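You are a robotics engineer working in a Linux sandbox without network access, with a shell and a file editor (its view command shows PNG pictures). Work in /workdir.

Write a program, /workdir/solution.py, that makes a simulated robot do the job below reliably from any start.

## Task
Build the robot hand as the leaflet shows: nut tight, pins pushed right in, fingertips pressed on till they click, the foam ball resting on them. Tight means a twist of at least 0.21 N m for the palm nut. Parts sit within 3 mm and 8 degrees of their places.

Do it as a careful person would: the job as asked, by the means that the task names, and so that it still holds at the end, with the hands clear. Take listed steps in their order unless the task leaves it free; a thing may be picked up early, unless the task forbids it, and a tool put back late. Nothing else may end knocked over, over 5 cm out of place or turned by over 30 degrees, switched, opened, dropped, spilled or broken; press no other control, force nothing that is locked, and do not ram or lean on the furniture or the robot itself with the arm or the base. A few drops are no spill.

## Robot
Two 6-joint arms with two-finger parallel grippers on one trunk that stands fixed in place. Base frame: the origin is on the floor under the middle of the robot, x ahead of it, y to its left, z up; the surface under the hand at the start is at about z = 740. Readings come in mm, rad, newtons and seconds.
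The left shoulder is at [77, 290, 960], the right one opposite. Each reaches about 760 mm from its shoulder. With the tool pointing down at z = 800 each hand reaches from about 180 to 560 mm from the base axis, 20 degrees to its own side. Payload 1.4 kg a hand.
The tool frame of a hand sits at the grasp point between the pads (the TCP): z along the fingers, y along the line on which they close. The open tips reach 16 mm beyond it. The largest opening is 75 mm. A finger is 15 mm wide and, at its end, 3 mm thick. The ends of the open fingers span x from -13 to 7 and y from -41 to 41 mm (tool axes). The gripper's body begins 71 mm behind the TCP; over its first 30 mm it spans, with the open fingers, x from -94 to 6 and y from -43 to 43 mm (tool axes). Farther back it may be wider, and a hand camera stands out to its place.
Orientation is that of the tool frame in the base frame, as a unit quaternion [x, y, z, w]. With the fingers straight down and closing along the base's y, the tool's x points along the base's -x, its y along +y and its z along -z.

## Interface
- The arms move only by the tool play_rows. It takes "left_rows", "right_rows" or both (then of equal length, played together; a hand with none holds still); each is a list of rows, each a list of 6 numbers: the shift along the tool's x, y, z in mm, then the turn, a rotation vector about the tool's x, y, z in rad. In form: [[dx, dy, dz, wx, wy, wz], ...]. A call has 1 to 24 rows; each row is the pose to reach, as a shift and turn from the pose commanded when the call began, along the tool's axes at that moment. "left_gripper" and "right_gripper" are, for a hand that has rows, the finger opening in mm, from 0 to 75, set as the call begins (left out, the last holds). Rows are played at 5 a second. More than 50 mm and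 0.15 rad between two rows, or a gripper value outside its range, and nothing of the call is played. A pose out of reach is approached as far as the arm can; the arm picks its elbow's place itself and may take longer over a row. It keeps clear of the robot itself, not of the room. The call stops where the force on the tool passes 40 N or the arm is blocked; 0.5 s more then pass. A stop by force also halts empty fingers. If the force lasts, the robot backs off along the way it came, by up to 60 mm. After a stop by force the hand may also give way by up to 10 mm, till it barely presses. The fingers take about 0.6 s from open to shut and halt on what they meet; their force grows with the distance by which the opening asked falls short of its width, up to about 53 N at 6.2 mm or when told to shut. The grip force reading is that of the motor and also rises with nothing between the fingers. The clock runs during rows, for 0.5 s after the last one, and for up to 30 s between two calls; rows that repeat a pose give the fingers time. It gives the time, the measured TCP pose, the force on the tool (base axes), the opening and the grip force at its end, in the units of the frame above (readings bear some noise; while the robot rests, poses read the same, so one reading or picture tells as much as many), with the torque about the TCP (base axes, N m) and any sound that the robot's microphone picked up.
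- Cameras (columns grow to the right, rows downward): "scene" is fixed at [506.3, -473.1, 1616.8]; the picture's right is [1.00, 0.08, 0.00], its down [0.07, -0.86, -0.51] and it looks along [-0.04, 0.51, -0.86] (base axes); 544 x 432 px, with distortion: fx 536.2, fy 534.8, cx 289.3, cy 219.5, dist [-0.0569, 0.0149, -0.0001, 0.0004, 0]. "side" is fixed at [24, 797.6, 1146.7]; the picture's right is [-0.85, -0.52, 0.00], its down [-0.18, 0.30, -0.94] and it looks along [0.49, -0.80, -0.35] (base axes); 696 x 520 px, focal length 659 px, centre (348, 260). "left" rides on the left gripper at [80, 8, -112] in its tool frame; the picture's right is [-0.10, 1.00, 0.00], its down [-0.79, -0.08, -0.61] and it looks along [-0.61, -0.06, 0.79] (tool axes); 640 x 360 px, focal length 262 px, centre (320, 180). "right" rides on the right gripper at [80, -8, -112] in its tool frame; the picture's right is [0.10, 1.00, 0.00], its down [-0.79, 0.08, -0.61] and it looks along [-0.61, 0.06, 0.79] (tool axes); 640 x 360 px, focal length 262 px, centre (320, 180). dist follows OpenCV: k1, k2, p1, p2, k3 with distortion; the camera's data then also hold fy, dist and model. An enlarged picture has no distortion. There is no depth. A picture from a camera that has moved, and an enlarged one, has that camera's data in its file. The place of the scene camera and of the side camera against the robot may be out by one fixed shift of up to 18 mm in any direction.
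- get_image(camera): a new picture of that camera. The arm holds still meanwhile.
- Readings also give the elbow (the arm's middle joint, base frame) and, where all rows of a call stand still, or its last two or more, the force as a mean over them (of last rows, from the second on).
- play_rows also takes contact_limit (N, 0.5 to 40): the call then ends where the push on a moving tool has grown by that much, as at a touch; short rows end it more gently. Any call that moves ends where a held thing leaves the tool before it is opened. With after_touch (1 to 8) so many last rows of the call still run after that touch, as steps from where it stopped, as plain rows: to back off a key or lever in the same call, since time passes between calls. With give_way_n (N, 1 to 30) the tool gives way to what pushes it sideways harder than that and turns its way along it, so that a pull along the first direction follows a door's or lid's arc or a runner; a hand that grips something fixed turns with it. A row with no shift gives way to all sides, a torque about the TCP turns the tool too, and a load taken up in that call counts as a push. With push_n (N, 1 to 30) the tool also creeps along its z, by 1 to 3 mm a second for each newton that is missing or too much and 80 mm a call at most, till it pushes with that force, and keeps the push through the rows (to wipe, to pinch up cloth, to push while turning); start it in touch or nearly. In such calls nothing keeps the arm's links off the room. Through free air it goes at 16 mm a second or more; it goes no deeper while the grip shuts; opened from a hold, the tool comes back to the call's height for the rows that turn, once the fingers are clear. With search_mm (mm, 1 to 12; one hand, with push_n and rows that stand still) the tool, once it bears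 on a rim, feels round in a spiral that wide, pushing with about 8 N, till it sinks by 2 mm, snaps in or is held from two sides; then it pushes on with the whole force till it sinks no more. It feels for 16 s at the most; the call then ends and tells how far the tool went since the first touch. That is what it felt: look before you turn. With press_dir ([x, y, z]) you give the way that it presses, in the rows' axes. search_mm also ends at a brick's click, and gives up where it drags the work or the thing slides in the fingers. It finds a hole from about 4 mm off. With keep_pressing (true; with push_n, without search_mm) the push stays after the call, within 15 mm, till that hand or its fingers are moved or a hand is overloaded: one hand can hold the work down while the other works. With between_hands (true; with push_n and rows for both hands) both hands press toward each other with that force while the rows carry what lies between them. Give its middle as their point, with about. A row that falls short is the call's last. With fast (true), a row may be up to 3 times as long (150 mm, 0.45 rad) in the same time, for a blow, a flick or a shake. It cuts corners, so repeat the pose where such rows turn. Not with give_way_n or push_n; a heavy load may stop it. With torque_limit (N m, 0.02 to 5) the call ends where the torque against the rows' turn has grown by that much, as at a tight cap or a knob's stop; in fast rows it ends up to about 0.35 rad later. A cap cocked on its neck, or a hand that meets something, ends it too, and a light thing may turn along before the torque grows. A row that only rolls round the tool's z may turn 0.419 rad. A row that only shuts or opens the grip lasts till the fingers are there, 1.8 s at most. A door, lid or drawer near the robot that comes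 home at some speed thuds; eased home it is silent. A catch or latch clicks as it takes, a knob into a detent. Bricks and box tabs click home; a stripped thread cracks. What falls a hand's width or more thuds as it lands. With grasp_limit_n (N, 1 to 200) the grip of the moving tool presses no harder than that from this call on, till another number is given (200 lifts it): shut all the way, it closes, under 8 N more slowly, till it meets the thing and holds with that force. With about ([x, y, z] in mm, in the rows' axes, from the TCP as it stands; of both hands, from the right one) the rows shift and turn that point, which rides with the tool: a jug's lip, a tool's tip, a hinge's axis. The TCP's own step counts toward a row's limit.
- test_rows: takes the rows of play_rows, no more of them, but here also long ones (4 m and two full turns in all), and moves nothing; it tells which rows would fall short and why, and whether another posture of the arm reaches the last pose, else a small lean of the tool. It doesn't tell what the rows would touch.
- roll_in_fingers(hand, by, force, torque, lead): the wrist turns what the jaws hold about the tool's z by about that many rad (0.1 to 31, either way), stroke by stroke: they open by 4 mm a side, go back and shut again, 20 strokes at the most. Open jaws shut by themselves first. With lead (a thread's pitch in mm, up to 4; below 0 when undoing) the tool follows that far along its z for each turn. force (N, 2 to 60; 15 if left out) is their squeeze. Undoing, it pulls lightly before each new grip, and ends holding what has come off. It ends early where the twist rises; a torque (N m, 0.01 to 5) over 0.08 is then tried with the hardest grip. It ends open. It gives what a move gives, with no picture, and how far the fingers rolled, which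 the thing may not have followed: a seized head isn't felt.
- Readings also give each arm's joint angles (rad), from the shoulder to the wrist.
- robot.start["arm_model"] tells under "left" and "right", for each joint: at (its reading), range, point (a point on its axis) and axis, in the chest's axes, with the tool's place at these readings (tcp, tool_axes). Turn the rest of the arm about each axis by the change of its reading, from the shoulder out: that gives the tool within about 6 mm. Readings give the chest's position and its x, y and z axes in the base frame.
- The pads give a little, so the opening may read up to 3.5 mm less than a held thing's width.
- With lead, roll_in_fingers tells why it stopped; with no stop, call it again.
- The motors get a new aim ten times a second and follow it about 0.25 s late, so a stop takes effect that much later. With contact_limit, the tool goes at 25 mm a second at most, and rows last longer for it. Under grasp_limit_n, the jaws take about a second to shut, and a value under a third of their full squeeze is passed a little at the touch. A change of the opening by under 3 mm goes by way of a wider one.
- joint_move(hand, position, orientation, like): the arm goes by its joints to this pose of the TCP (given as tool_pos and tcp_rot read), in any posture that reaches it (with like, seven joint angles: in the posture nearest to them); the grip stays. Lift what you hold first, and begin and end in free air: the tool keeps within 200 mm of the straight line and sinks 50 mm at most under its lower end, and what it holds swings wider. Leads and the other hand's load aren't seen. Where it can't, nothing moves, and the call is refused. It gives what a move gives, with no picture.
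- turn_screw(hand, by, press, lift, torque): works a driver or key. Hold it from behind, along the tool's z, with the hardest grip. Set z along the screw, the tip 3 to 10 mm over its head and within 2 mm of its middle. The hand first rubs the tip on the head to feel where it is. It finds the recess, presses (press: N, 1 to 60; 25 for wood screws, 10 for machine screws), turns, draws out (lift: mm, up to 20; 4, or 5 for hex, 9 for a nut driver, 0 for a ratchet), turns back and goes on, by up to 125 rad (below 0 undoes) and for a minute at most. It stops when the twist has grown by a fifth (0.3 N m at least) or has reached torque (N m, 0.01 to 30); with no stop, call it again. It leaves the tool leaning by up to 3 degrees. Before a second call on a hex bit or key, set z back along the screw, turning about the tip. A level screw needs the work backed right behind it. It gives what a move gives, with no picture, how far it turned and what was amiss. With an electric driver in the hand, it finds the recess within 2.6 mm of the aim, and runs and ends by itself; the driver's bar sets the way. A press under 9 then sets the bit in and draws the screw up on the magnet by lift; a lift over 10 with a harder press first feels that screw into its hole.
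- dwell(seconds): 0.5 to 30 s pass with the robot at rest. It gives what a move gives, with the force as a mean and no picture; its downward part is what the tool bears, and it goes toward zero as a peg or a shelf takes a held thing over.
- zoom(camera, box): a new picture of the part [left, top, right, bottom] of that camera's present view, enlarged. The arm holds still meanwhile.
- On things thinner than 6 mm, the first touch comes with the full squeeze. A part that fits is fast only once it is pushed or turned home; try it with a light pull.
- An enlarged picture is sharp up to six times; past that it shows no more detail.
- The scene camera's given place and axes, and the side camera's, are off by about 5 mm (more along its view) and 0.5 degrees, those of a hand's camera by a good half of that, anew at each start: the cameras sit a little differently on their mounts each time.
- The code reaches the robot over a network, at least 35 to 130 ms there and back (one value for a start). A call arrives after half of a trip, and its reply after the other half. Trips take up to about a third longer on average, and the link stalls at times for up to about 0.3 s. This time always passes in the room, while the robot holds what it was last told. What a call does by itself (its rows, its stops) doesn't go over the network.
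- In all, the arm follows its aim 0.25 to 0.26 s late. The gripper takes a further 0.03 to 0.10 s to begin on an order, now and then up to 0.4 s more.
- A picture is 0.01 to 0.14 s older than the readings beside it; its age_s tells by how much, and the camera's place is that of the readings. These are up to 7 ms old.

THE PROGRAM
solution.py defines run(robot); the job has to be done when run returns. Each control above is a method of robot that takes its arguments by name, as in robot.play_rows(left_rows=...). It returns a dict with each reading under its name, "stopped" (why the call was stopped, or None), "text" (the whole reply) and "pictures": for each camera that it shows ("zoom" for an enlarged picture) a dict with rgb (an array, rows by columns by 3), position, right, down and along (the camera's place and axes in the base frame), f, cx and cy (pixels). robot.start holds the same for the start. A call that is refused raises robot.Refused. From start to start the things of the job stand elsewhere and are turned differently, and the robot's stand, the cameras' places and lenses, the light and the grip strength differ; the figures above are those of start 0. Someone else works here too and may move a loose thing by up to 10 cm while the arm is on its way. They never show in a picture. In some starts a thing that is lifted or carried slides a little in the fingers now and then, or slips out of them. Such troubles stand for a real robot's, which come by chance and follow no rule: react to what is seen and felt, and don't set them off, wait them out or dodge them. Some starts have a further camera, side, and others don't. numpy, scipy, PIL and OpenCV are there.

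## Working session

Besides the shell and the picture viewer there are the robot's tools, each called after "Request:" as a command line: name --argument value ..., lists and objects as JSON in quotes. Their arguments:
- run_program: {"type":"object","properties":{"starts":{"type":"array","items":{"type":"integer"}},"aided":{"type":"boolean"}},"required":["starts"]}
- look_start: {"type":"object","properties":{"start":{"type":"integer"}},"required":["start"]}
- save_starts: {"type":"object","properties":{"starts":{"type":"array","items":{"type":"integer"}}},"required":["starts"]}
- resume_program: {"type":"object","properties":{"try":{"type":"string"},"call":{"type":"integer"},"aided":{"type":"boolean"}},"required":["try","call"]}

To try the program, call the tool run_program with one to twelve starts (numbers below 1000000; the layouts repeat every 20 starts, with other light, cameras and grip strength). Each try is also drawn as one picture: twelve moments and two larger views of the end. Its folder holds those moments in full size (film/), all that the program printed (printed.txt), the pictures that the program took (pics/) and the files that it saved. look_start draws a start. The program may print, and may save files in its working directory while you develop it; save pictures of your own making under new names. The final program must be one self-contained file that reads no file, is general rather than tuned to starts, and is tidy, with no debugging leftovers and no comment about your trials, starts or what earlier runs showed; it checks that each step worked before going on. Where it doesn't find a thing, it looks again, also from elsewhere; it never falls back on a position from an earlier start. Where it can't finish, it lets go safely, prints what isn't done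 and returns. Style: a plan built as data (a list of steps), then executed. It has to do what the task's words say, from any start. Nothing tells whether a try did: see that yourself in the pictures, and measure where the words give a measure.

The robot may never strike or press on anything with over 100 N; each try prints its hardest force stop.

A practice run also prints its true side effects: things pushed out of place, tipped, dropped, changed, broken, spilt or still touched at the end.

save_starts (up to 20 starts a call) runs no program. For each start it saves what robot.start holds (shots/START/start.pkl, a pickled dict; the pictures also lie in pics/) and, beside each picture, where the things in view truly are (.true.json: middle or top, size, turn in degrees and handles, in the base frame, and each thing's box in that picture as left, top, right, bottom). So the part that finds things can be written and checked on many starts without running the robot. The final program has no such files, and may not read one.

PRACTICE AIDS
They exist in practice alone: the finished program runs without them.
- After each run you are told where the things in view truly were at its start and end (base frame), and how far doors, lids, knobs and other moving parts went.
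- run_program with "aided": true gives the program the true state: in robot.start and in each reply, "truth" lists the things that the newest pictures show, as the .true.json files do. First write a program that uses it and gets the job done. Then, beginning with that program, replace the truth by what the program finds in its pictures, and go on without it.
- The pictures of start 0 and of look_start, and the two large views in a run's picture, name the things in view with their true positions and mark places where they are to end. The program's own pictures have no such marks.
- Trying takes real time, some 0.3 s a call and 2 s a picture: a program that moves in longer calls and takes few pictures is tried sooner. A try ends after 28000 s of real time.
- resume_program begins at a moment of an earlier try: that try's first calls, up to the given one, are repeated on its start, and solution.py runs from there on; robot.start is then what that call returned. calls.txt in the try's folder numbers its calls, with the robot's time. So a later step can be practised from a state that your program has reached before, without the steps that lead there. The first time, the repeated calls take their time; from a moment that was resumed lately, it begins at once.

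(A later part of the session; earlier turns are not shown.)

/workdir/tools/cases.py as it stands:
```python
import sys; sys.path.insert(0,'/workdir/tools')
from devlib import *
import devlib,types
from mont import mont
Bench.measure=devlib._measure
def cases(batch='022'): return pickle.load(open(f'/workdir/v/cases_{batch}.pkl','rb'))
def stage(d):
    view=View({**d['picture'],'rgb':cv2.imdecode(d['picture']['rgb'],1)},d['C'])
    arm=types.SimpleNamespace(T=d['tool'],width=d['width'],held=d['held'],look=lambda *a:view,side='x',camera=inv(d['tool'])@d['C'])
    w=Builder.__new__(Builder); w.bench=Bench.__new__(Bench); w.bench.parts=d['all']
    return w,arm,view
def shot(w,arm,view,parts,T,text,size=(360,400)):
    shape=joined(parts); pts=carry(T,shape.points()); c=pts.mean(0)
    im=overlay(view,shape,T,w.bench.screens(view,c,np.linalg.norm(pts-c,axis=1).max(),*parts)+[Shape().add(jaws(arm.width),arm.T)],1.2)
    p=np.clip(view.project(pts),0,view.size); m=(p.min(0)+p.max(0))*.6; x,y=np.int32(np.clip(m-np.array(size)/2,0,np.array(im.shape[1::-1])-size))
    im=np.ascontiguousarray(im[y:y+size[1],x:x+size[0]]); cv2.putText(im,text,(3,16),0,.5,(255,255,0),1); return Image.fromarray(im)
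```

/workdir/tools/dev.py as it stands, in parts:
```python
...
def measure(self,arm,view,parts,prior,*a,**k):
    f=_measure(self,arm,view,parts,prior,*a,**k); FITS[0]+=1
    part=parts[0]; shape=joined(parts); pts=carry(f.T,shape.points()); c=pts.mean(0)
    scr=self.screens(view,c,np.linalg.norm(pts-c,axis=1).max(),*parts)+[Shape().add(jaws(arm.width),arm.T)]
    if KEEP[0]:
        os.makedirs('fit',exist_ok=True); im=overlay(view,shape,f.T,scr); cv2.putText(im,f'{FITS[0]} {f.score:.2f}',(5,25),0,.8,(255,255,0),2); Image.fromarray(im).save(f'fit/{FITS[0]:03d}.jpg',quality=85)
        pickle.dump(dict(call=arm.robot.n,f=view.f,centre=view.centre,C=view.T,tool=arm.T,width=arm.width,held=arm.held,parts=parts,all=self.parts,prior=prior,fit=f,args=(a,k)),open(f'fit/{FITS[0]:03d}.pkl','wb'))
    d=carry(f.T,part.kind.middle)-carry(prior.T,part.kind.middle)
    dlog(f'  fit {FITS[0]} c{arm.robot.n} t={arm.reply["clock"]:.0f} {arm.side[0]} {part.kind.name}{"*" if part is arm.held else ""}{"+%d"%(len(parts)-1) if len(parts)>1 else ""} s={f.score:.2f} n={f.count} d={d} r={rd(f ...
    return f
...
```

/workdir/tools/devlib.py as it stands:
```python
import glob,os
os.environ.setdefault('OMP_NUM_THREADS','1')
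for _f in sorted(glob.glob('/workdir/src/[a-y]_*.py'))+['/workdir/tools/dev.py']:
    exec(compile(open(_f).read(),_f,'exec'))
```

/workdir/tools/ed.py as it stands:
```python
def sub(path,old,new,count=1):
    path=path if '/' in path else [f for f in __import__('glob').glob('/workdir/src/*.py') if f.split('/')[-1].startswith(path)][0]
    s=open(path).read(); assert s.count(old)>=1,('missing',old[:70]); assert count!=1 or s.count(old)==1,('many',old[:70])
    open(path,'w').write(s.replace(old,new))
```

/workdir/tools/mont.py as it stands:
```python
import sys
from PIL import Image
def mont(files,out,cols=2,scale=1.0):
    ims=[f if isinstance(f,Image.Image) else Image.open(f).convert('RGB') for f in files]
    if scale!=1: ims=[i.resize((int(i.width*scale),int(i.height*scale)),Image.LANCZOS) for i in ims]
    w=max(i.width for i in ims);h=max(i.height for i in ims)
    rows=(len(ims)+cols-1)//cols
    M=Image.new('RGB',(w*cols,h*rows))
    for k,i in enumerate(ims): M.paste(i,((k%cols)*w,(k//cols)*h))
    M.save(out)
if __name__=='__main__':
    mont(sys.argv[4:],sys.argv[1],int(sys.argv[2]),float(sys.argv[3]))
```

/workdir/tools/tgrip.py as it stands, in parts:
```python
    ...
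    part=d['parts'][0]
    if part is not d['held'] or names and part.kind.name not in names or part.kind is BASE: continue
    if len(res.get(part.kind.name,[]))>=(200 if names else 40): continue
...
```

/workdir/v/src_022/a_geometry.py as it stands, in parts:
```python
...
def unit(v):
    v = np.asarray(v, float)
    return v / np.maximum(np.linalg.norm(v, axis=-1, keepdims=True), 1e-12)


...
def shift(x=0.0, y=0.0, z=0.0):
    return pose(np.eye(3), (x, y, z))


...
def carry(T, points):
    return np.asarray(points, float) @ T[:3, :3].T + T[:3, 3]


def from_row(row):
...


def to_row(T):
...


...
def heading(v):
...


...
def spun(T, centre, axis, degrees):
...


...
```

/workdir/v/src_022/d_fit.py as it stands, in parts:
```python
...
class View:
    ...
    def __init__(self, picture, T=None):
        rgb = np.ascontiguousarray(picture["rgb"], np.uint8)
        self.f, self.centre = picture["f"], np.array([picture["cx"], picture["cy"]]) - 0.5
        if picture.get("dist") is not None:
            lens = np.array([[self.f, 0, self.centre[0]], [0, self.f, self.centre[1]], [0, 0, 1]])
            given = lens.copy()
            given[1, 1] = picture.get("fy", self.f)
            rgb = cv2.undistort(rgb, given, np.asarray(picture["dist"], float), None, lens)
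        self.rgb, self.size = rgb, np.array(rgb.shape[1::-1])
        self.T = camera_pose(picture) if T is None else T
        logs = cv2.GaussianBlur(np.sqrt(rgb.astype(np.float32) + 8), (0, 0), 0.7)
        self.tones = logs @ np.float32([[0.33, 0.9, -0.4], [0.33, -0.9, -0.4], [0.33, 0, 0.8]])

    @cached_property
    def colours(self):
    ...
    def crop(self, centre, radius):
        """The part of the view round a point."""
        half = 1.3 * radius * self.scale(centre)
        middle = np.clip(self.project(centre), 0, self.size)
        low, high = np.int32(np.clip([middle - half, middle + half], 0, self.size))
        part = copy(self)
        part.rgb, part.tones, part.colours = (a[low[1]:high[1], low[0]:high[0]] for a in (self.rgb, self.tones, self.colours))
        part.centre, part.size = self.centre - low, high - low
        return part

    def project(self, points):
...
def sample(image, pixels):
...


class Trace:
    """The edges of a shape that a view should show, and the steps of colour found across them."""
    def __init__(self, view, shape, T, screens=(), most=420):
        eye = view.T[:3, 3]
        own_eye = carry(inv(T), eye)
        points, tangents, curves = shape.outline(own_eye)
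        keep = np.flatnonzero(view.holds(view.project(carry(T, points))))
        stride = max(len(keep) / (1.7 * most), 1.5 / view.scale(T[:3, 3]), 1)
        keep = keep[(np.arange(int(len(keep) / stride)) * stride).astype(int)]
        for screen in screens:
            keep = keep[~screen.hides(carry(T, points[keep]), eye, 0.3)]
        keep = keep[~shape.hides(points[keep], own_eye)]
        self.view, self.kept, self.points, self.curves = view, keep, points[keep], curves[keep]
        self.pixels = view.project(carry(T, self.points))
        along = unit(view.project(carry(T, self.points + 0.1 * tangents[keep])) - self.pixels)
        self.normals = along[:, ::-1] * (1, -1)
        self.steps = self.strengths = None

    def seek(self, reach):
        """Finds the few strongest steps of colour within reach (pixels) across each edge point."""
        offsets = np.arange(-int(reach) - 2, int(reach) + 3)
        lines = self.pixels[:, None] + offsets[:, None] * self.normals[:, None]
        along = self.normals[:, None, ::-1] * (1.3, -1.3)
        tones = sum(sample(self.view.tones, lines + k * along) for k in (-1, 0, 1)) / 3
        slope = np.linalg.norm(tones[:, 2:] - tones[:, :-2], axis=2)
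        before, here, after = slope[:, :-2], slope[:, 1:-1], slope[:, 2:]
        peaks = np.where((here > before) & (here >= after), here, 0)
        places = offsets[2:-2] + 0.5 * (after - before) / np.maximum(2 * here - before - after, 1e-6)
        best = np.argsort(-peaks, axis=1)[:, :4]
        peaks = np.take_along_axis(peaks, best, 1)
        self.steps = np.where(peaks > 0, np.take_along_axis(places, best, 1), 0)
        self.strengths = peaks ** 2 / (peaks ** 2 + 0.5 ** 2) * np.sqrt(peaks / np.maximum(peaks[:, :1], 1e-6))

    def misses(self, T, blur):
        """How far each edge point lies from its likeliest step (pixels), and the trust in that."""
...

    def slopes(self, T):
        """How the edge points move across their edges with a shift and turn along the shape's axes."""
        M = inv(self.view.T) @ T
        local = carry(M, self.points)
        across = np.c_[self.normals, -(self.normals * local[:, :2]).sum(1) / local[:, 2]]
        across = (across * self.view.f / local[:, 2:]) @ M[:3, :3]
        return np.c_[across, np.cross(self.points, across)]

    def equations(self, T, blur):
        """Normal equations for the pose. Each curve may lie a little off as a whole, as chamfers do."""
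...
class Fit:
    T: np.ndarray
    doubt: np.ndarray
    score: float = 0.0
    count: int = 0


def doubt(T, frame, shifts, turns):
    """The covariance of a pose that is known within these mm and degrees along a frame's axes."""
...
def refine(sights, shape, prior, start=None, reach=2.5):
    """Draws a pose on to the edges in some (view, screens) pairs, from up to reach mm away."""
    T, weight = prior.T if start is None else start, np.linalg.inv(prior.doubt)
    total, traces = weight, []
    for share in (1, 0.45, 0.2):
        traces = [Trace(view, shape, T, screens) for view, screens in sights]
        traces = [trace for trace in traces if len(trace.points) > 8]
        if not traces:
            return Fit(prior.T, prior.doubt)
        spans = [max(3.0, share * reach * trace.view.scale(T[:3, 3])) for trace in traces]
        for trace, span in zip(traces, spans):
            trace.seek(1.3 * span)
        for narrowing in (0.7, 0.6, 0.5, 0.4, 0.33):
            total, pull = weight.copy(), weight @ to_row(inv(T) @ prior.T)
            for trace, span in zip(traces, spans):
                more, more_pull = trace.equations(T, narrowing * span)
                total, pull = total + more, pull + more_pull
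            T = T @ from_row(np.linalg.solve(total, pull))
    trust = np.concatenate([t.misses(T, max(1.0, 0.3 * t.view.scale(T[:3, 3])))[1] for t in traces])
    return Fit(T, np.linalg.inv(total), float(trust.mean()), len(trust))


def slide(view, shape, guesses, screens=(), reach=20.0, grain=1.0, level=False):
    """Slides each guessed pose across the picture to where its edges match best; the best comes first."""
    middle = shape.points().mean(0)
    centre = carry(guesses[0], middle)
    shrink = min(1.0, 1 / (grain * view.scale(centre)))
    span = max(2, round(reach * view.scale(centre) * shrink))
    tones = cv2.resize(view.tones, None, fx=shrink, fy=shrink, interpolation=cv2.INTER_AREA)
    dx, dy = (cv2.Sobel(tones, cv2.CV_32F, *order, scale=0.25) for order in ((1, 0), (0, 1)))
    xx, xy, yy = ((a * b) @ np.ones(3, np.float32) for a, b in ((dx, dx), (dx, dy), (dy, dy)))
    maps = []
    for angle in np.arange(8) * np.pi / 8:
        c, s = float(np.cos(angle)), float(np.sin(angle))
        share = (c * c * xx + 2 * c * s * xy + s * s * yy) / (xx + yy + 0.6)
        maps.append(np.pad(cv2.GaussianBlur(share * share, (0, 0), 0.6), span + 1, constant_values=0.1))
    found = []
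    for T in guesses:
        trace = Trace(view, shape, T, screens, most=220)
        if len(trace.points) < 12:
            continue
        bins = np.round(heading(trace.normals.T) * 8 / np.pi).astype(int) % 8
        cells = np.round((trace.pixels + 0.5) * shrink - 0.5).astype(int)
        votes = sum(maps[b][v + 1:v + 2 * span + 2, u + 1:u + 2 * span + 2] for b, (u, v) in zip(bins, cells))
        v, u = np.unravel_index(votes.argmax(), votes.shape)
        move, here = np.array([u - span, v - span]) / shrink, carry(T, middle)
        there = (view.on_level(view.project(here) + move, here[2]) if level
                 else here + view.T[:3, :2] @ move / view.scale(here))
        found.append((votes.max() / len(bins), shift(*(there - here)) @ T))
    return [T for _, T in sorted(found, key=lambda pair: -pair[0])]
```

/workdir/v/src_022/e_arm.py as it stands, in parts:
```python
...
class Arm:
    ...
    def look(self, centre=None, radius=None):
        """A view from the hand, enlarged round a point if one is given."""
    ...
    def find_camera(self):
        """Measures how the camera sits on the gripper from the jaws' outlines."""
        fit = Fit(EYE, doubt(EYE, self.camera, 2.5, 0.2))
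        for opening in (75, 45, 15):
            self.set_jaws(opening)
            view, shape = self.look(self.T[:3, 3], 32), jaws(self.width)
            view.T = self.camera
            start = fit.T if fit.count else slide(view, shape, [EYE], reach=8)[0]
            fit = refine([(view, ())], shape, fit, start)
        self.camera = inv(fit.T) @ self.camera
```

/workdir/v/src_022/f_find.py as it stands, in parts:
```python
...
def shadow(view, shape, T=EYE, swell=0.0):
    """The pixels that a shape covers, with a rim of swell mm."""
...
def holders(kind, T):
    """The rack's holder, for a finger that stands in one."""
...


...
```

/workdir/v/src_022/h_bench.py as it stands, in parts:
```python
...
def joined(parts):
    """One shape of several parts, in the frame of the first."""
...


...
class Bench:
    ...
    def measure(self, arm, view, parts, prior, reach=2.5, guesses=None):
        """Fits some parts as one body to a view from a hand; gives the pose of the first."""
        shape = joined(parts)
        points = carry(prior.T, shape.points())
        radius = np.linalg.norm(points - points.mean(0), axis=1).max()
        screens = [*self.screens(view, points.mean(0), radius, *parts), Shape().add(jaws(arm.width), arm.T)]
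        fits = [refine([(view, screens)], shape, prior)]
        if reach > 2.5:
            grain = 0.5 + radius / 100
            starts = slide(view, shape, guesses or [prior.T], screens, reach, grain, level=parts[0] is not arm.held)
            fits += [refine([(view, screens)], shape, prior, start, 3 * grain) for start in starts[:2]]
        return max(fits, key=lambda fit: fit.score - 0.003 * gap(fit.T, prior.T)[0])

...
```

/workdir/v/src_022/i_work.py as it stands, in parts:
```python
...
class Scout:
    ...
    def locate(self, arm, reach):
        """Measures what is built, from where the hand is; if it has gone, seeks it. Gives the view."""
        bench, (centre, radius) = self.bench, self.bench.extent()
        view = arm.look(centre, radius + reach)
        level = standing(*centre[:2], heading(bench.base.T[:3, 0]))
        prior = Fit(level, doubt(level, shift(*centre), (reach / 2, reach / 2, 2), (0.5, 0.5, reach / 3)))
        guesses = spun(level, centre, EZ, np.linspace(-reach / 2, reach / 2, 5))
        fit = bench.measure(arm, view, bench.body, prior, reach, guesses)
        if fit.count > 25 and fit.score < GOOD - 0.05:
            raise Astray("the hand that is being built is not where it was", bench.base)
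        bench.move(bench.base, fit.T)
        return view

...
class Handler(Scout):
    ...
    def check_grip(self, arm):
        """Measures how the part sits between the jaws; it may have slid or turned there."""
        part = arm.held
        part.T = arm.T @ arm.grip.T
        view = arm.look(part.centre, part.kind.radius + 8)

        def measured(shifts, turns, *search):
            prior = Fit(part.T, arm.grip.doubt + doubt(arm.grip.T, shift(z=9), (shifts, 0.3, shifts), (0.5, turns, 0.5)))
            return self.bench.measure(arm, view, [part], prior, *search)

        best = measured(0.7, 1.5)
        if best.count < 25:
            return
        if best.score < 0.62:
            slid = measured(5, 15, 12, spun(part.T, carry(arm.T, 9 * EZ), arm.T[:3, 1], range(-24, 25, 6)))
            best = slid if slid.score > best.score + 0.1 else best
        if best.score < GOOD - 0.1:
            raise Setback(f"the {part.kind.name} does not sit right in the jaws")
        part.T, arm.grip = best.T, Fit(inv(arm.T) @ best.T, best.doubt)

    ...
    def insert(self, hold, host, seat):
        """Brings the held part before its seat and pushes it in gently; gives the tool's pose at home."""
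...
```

```bash
cd /workdir && cat > /tmp/e.py <<'E'
import sys; sys.path.insert(0,'tools')
from ed import sub
sub('d_','''        self.tones = logs @ np.float32([[0.33, 0.9, -0.4], [0.33, -0.9, -0.4], [0.33, 0, 0.8]])
''','''        self.tones = logs @ np.float32([[0.33, 0.9, -0.4], [0.33, -0.9, -0.4], [0.33, 0, 0.8]])
        self.heed = np.ones(rgb.shape[:2], np.float32)
''')
sub('d_','''        part.rgb, part.tones, part.colours = (a[low[1]:high[1], low[0]:high[0]] for a in (self.rgb, self.tones, self.colours))
        part.centre, part.size = self.centre - low, high - low
        return part
''','''        for layer in ("rgb", "tones", "heed", "colours"):
            setattr(part, layer, getattr(self, layer)[low[1]:high[1], low[0]:high[0]])
        part.centre, part.size = self.centre - low, high - low
        return part

    def only(self, colour):
        """The view with no heed for edges that do not border on a colour."""
        mask, view = np.float32(self.colours == colour), copy(self)
        view.heed = cv2.dilate(mask, np.ones((7, 7)))
        return view
''')
sub('d_','''        peaks = np.where((here > before) & (here >= after), here, 0)
''','''        peaks = np.where((here > before) & (here >= after), here, 0) * sample(self.view.heed, lines[:, 2:-2])
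''')
sub('d_','''    def slopes(self, T):
''','''    def agreement(self, T):
        """The share of the edges that is found, with all directions counting alike and edges that coincide once."""
        scale = self.view.scale(T[:3, 3])
        crowd = (cdist(self.pixels, self.pixels) < max(4.0, scale)).sum(1)
        spans = self.normals.T @ (self.normals / crowd[:, None]) + 2 * np.eye(2)
        weights = (self.normals @ np.linalg.inv(spans) * self.normals).sum(1) / crowd
        return np.average(self.misses(T, max(1.0, 0.3 * scale))[1], weights=weights)

    def slopes(self, T):
''')
sub('d_','''    trust = np.concatenate([t.misses(T, max(1.0, 0.3 * t.view.scale(T[:3, 3])))[1] for t in traces])
    return Fit(T, np.linalg.inv(total), float(trust.mean()), len(trust))
''','''    return Fit(T, np.linalg.inv(total), traces[0].agreement(T), len(traces[0].points))
''')
sub('d_','''    maps = []
''','''    maps, heed = [], cv2.resize(view.heed, xx.shape[::-1], interpolation=cv2.INTER_AREA)
''')
sub('d_','cv2.GaussianBlur(share * share,','cv2.GaussianBlur(heed * share * share,')
sub('h_','''        shape = joined(parts)
        points = carry(prior.T''','''        shape, view = joined(parts), view.only(BLUE) if parts[0].kind is FINGER else view
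        points = carry(prior.T''')
sub('i_','''        part.T = arm.T @ arm.grip.T
        view = arm.look(part.centre, part.kind.radius + 8)
''','''        view = arm.look(carry(arm.T @ arm.grip.T, part.kind.middle), part.kind.radius + 8)
        part.T = arm.T @ arm.grip.T
''')
sub('i_','''        if best.score < 0.62:
            slid = measured(5, 15, 12, spun(part.T, carry(arm.T, 9 * EZ), arm.T[:3, 1], range(-24, 25, 6)))
            best = slid if slid.score > best.score + 0.1 else best
''','''        sight = unit(part.centre - view.T[:3, 3])
        for span, margin in ((4, 0.03), (10, 0.1))[:1 + (best.score < GOOD)]:
            turned = spun(part.T, carry(arm.T, 9 * EZ), arm.T[:3, 1], np.linspace(-2.4 * span, 2.4 * span, 7))
            guesses = [shift(*sight * span * k) @ T for k in (0, 0.8, -0.8) for T in turned]
            slid = measured(0.7 * span, 1.3 * span, 2 * span, guesses)
            best = slid if slid.score > best.score + margin else best
''')
sub('h_','for start in starts[:2]]','for start in starts[:2 + len(starts) // 8]]')
E
python /tmp/e.py; grep -n "refine(" src/*.py; cd tools && time python tgrip.py 022
```

```text
src/d_fit.py:185:def refine(sights, shape, prior, start=None, reach=2.5):
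src/e_arm.py:196:            fit = refine([(view, ())], shape, fit, start)
src/f_find.py:69:                fit = refine([(near, [*screens, *holders(kind, T)])], kind.shape, prior, reach=3 * grain)
src/h_bench.py:103:        fits = [refine([(view, screens)], shape, prior)]
src/h_bench.py:107:            fits += [refine([(view, screens)], shape, prior, start, 3 * grain) for start in starts[:2 + len(starts) // 8]]
pin         n=40 still: med 0.48 >2: 0.00 | slid: med 0.41 >1: 0.23 >2: 0.14 lost 0.01 t=0.10
motor       n=40 still: med 0.55 >2: 0.10 | slid: med 0.15 >1: 0.16 >2: 0.14 lost 0.00 t=0.16
palm plate  n=27 still: med 0.49 >2: 0.00 | slid: med 0.01 >1: 0.00 >2: 0.00 lost 0.00 t=0.23
palm nut    n=22 still: med 0.37 >2: 0.00 | slid: med 0.40 >1: 0.08 >2: 0.02 lost 0.00 t=0.11
finger      n=40 still: med 1.79 >2: 0.45 | slid: med 0.13 >1: 0.15 >2: 0.08 lost 0.00 t=0.23
fingertip   n=40 still: med 0.42 >2: 0.00 | slid: med 0.37 >1: 0.06 >2: 0.00 lost 0.00 t=0.06
foam ball   n=12 still: med 0.80 >2: 0.08 | slid: med 1.64 >1: 0.56 >2: 0.42 lost 0.00 t=0.07
real	2m8.819s
user	2m6.112s
sys	0m0.280s
```

View /workdir/v/m.png

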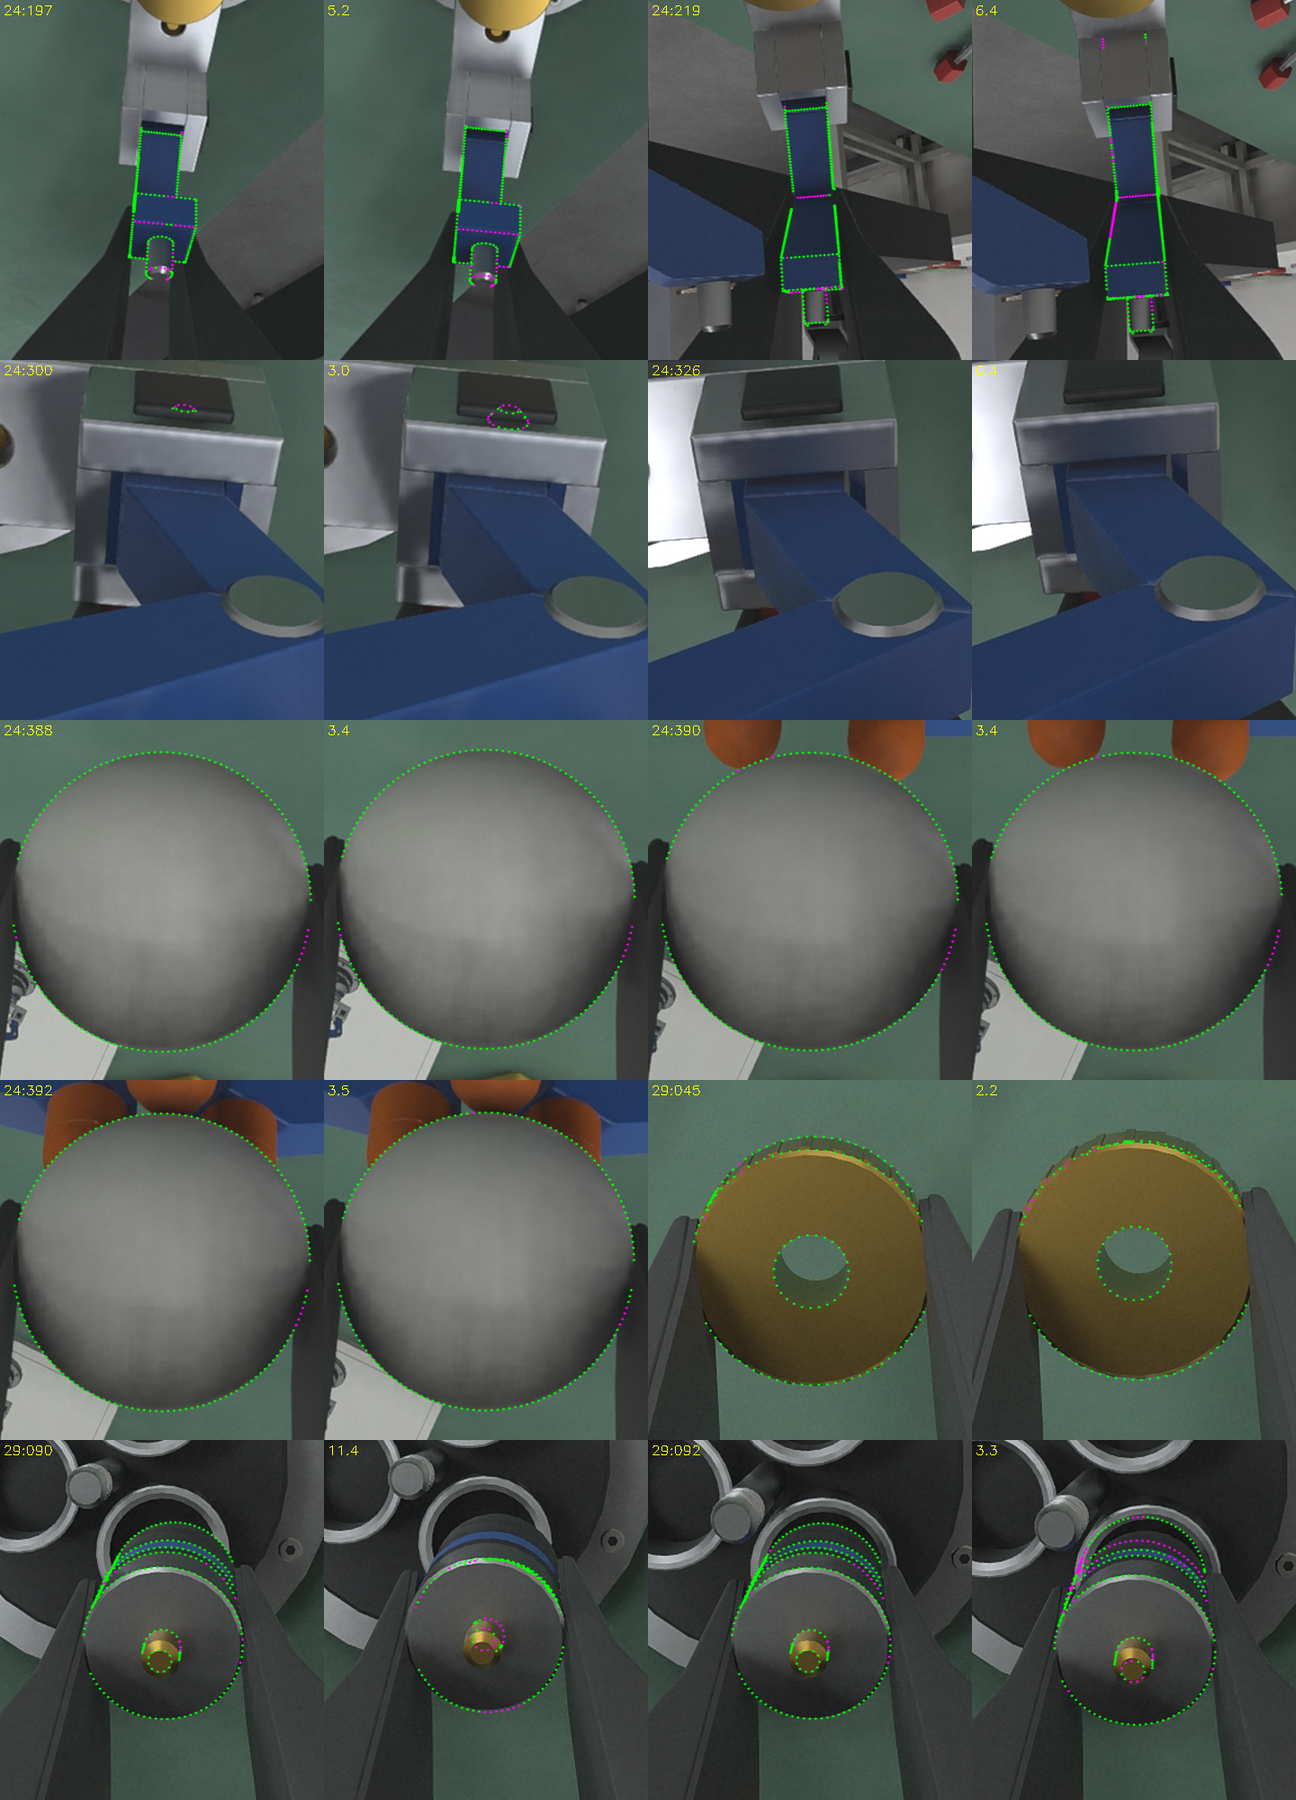

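```bash
cd /workdir && cat > /tmp/e.py <<'E'
import sys,re; sys.path.insert(0,'tools')
from ed import sub
s=open('src/d_fit.py').read()
a=s.index('    def agreement(self, T):'); b=s.index('    def slopes(self, T):')
s=s[:a]+'''    def agreement(self, T):
        """The share of the edges that is found, all directions counting alike, and their length as seen (mm)."""
        scale = self.view.scale(T[:3, 3])
        apart = cdist(self.pixels, self.pixels) / (self.stride * scale)
        lengths = 1.77 * self.stride / np.exp(-apart ** 2).sum(1)
        spans = self.normals.T @ (self.normals * lengths[:, None]) + 5 * np.eye(2)
        weights = (self.normals @ np.linalg.inv(spans) * self.normals).sum(1) * lengths
        return np.average(self.misses(T, max(1.0, 0.3 * scale))[1], weights=weights), lengths.sum()

'''+s[b:]
a=s.index('def refine('); b=s.index('def slide(')
s=s[:a]+'''def refine(view, shape, prior, screens=(), start=None, reach=2.5):
    """Draws a pose on to the edges in a view, from up to reach mm away."""
    T, weight = prior.T if start is None else start, np.linalg.inv(prior.doubt)
    for share in (1, 0.45, 0.2):
        trace = Trace(view, shape, T, screens)
        if len(trace.points) < 9:
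            return Fit(prior.T, prior.doubt)
        span = max(3.0, share * reach * view.scale(T[:3, 3]))
        trace.seek(1.3 * span)
        for narrowing in (0.7, 0.6, 0.5, 0.4, 0.33):
            system, pull = trace.equations(T, narrowing * span)
            T = T @ from_row(np.linalg.solve(weight + system, pull + weight @ to_row(inv(T) @ prior.T)))
    return Fit(T, np.linalg.inv(weight + system), *trace.agreement(T))


'''+s[b:]
open('src/d_fit.py','w').write(s)
sub('d_','self.view, self.kept, self.points, self.curves = view, keep, points[keep], curves[keep]','self.view, self.stride, self.points, self.curves = view, stride, points[keep], curves[keep]')
sub('d_','''    count: int = 0
''','''    length: float = 0.0

    @property
    def merit(self):
        return (self.score - 0.25) * np.sqrt(self.length)
''')
sub('e_','fit = refine([(view, ())], shape, fit, start)','fit = refine(view, shape, fit, start=start)')
sub('e_','fit.count','fit.length')
sub('f_','refine([(near, [*screens, *holders(kind, T)])], kind.shape, prior, reach=3 * grain)','refine(near, kind.shape, prior, [*screens, *holders(kind, T)], reach=3 * grain)')
sub('h_','refine([(view, screens)], shape, prior)','refine(view, shape, prior, screens)')
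sub('h_','refine([(view, screens)], shape, prior, start, 3 * grain)','refine(view, shape, prior, screens, start, 3 * grain)')
sub('h_','fit.score - 0.003 * gap(fit.T, prior.T)[0]','fit.merit - 0.05 * gap(fit.T, prior.T)[0]')
sub('i_','fit.count > 25','fit.length > 20')
sub('i_','best.count < 25','best.length < 20')
sub('i_','((4, 0.03), (10, 0.1))','((4, 1.08), (10, 1.25))')
sub('i_','slid.score > best.score + margin','slid.merit > best.merit * margin')
sub('tools/dev.py','n={f.count}','n={f.length:.0f}')
sub('tools/tgrip.py',"part.kind is BASE: continue","part.kind in (BASE,BALL): continue\n    if part.kind is not TIP and d['prior'].T[2,3]-TABLE<{MOTOR:45,PLATE:85,NUT:92,FINGER:100,PIN:0}[part.kind] or d['fit'].count<60 and part.kind is PIN: continue")
E
python /tmp/e.py; cd tools && time python tgrip.py 022
```

```text
pin         n=40 still: med 0.58 >2: 0.00 | slid: med 0.28 >1: 0.07 >2: 0.02 lost 0.00 t=0.12
motor       n=40 still: med 0.53 >2: 0.07 | slid: med 0.14 >1: 0.12 >2: 0.09 lost 0.02 t=0.17
palm plate  n=18 still: med 0.49 >2: 0.00 | slid: med 0.01 >1: 0.00 >2: 0.00 lost 0.00 t=0.26
palm nut    n=14 still: med 0.41 >2: 0.00 | slid: med 0.31 >1: 0.05 >2: 0.00 lost 0.00 t=0.11
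finger      n=40 still: med 1.99 >2: 0.50 | slid: med 0.15 >1: 0.17 >2: 0.05 lost 0.00 t=0.24
fingertip   n=40 still: med 0.42 >2: 0.00 | slid: med 0.38 >1: 0.10 >2: 0.00 lost 0.00 t=0.06
real	2m0.984s
user	1m58.524s
sys	0m0.276s
```

View /workdir/v/m.png

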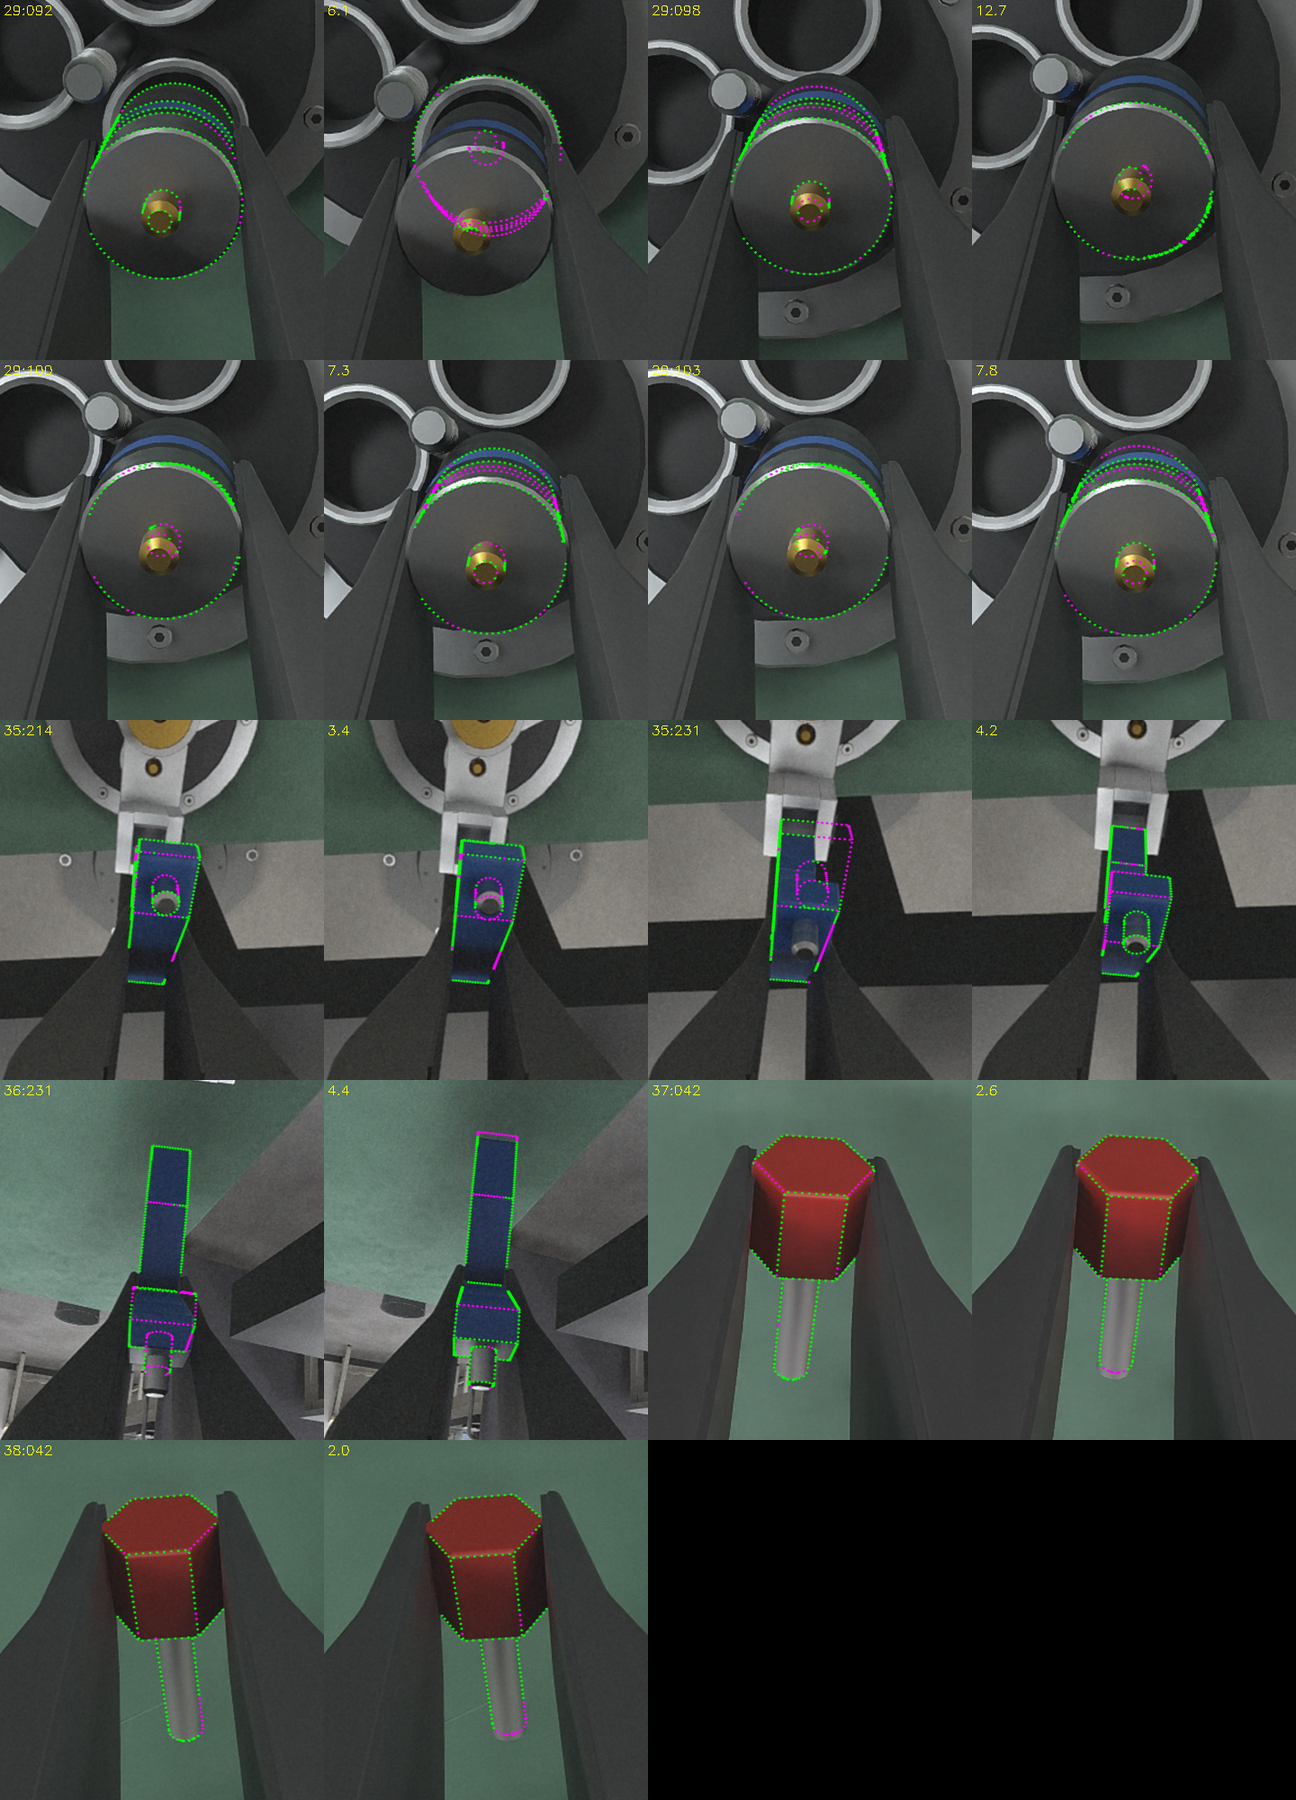

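```bash
cd /workdir && cat > /tmp/e.py <<'E'
import sys,re; sys.path.insert(0,'tools')
from ed import sub
sub('d_','''    def only(self, colour):
        """The view with no heed for edges that do not border on a colour."""
        mask, view = np.float32(self.colours == colour), copy(self)
        view.heed = cv2.dilate(mask, np.ones((7, 7)))
''','''    def only(self, mask):
        """The view with no heed for edges that do not border on a mask."""
        view = copy(self)
        view.heed = cv2.dilate(np.float32(mask), np.ones((7, 7)))
''')
sub('h_','''        shape, view = joined(parts), view.only(BLUE) if parts[0].kind is FINGER else view
''','''        if parts[0].kind is FINGER:
            view = view.only((view.colours == BLUE) | shadow(view, TIP.shape, prior.T @ PEG @ shift(z=-5)))
        shape = joined(parts)
''')
E
python /tmp/e.py; cd tools; cat > /tmp/t.py <<'E'
import sys; sys.path.insert(0,'/workdir/tools')
from cases import *
for d in cases():
    part=d['parts'][0]
    if part is not d['held'] or part.kind is not FINGER or d['prior'].T[2,3]-TABLE<100: continue
    w,arm,view=stage(d); T0=d['prior'].T; g=inv(arm.T)@T0; o=[]
    sight=unit(carry(T0,FINGER.middle)-view.T[:3,3])
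    for sh,tu,search in ((1,1.8,()),(2.8,5.2,(8,[shift(*sight*4*k)@T for k in (0,.8,-.8) for T in spun(T0,carry(arm.T,9*EZ),arm.T[:3,1],np.linspace(-9.6,9.6,7))]))):
        f=w.bench.measure(arm,view,[part],Fit(T0,doubt(g,shift(z=9),(sh,.5,sh),(1,tu,1))),*search)
        m=rd(shift(z=-9)@inv(arm.T)@f.T@inv(g)@shift(z=9)); o.append(f's={f.score:.2f} x{m[0]:5.1f} z{m[2]:5.1f} r{m[4]:5.1f} sd{np.sqrt(f.doubt[0,0]):4.1f}')
    print(d['tag'],f'view {heading((inv(T0)@view.T)[[2,0],3])/DEG:4.0f}',*o,sep=' | ')
E
python /tmp/t.py
```

```text
24:193 | view  -40 | s=0.55 x -1.8 z  0.9 r  0.1 sd 0.3 | s=0.60 x -2.7 z  0.9 r -0.9 sd 0.3
24:195 | view  -41 | s=0.55 x -1.3 z -0.5 r -0.6 sd 0.3 | s=0.60 x -1.8 z -1.1 r -1.7 sd 0.3
24:215 | view  -58 | s=0.62 x -0.7 z -1.5 r -1.6 sd 0.2 | s=0.63 x -0.5 z -1.8 r -1.8 sd 0.2
24:217 | view  -58 | s=0.63 x  0.3 z -0.5 r -0.5 sd 0.2 | s=0.64 x  0.3 z -0.5 r -0.5 sd 0.2
24:237 | view  -40 | s=0.70 x  0.2 z -0.0 r -0.9 sd 0.2 | s=0.70 x  0.2 z -0.0 r -0.9 sd 0.2
24:239 | view  -39 | s=0.70 x -0.0 z -0.3 r  0.0 sd 0.2 | s=0.70 x -0.0 z -0.3 r  0.0 sd 0.2
32:194 | view  -33 | s=0.60 x  0.5 z -0.4 r -0.1 sd 0.2 | s=0.60 x  0.6 z -0.5 r -0.1 sd 0.2
32:196 | view  -33 | s=0.61 x  0.3 z -0.6 r -0.2 sd 0.2 | s=0.61 x  0.3 z -0.7 r -0.2 sd 0.2
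32:198 | view  -32 | s=0.62 x -0.1 z -0.7 r -0.1 sd 0.2 | s=0.62 x -0.1 z -0.7 r -0.1 sd 0.2
32:200 | view  -33 | s=0.63 x  0.5 z -0.5 r -0.1 sd 0.2 | s=0.63 x  0.5 z -0.6 r -0.1 sd 0.2
32:202 | view  -33 | s=0.62 x  0.6 z -1.3 r -0.2 sd 0.2 | s=0.62 x  0.7 z -1.5 r -0.2 sd 0.2
32:204 | view  -33 | s=0.61 x  0.9 z -1.1 r -0.1 sd 0.2 | s=0.61 x  1.0 z -1.3 r -0.1 sd 0.2
33:203 | view  -32 | s=0.57 x  1.3 z -1.0 r -0.4 sd 0.2 | s=0.57 x  1.4 z -1.3 r -0.5 sd 0.2
33:205 | view  -32 | s=0.60 x  2.0 z  0.2 r  0.3 sd 0.2 | s=0.60 x  2.0 z  0.1 r  0.3 sd 0.2
33:225 | view  -32 | s=0.60 x  1.4 z -1.4 r -0.9 sd 0.2 | s=0.60 x  1.5 z -1.6 r -0.9 sd 0.2
33:227 | view  -32 | s=0.59 x  0.6 z  0.1 r  0.1 sd 0.2 | s=0.59 x  0.6 z  0.1 r  0.1 sd 0.2
33:249 | view  -48 | s=0.61 x -0.7 z -0.7 r -0.9 sd 0.2 | s=0.61 x -0.7 z -0.8 r -0.9 sd 0.2
33:251 | view  -48 | s=0.64 x  0.9 z  0.8 r  0.7 sd 0.2 | s=0.65 x  0.9 z  0.8 r  0.7 sd 0.2
34:206 | view  -48 | s=0.61 x -0.0 z -0.2 r -0.2 sd 0.2 | s=0.60 x -0.1 z -0.2 r -0.2 sd 0.2
34:208 | view  -48 | s=0.59 x  0.6 z -0.1 r -0.2 sd 0.2 | s=0.60 x  0.7 z -0.3 r -0.3 sd 0.2
34:228 | view  -41 | s=0.69 x -1.1 z -1.1 r -0.9 sd 0.2 | s=0.69 x -1.1 z -1.1 r -1.0 sd 0.3
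34:230 | view  -41 | s=0.69 x -1.1 z -0.5 r -1.3 sd 0.2 | s=0.69 x -1.0 z -0.5 r -1.3 sd 0.3
34:254 | view  -59 | s=0.43 x  1.7 z -1.5 r -1.5 sd 0.3 | s=0.72 x  2.3 z  0.8 r -4.5 sd 0.2
34:257 | view  -55 | s=0.71 x -1.2 z -0.2 r -1.3 sd 0.2 | s=0.70 x -1.2 z -0.2 r -1.3 sd 0.2
35:202 | view  -23 | s=0.41 x  0.9 z -4.9 r -2.0 sd 0.3 | s=0.50 x -1.6 z -2.7 r -0.6 sd 0.3
35:205 | view  -22 | s=0.38 x  0.3 z -2.6 r -1.0 sd 0.4 | s=0.49 x -3.9 z  1.9 r  1.3 sd 0.3
35:208 | view  -21 | s=0.35 x -0.5 z -1.9 r -1.9 sd 0.4 | s=0.52 x -6.3 z  4.5 r  2.2 sd 0.3
35:211 | view  -19 | s=0.36 x -0.5 z -2.5 r -2.0 sd 0.4 | s=0.45 x -0.9 z -2.1 r  0.3 sd 0.4
35:214 | view  -17 | s=0.33 x -1.0 z -0.8 r  0.0 sd 0.4 | s=0.53 x -8.6 z  8.3 r  6.4 sd 0.3
35:222 | view  -31 | s=0.36 x  0.1 z -4.4 r -2.4 sd 0.2 | s=0.54 x -2.9 z -0.5 r -0.4 sd 0.2
35:225 | view  -30 | s=0.38 x -0.6 z -2.1 r -1.1 sd 0.4 | s=0.44 x -4.4 z  1.5 r  0.8 sd 0.2
35:228 | view  -28 | s=0.35 x -1.2 z -1.0 r -0.8 sd 0.4 | s=0.52 x -6.9 z  4.9 r  1.8 sd 0.2
35:231 | view  -28 | s=0.36 x -1.8 z -1.2 r -3.3 sd 0.2 | s=0.37 x  2.6 z -6.0 r -5.6 sd 0.4
35:234 | view  -27 | s=0.30 x -0.7 z -2.0 r -1.4 sd 0.4 | s=0.49 x -9.7 z  5.6 r  2.9 sd 0.2
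35:237 | view  -25 | s=0.31 x -0.5 z -1.7 r -2.0 sd 0.4 | s=0.42 x -8.0 z  1.4 r  0.7 sd 0.2
36:187 | view  -56 | s=0.60 x -1.2 z -1.7 r -1.9 sd 0.2 | s=0.60 x -1.1 z -1.9 r -2.0 sd 0.2
36:189 | view  -55 | s=0.62 x -0.3 z  0.0 r -0.0 sd 0.2 | s=0.62 x -0.3 z  0.0 r -0.0 sd 0.2
36:209 | view  -48 | s=0.66 x -1.6 z  0.9 r -0.4 sd 0.2 | s=0.67 x -1.8 z  1.0 r -0.5 sd 0.2
36:211 | view  -48 | s=0.67 x  0.4 z  0.3 r -0.1 sd 0.2 | s=0.67 x  0.3 z  0.3 r -0.2 sd 0.2
36:231 | view  -49 | s=0.58 x -0.4 z -0.6 r -0.3 sd 0.2 | s=0.58 x -0.4 z -0.6 r -0.4 sd 0.2
38:189 | view  -48 | s=0.63 x  0.3 z  0.8 r -0.7 sd 0.2 | s=0.63 x  0.3 z  0.9 r -0.7 sd 0.2
38:191 | view  -48 | s=0.61 x  0.6 z  0.2 r -0.7 sd 0.2 | s=0.61 x  0.7 z  0.2 r -0.7 sd 0.2
38:211 | view   24 | s=0.55 x  0.6 z  0.2 r -1.4 sd 0.2 | s=0.55 x  0.5 z  0.2 r -1.4 sd 0.2
38:213 | view   22 | s=0.56 x -0.0 z  0.2 r -0.1 sd 0.2 | s=0.55 x -0.0 z  0.2 r -0.1 sd 0.2
38:233 | view  -48 | s=0.61 x -0.8 z  0.2 r -0.8 sd 0.2 | s=0.63 x -0.9 z  0.2 r -0.9 sd 0.2
38:235 | view  -47 | s=0.66 x  0.6 z  0.7 r  0.8 sd 0.2 | s=0.67 x  0.5 z  0.9 r  0.7 sd 0.2
38:255 | view  -48 | s=0.60 x -0.6 z -0.2 r -0.2 sd 0.2 | s=0.60 x -0.6 z -0.2 r -0.3 sd 0.2
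38:257 | view  -49 | s=0.61 x  0.3 z  0.2 r -0.7 sd 0.2 | s=0.61 x  0.3 z  0.2 r -0.7 sd 0.2
```

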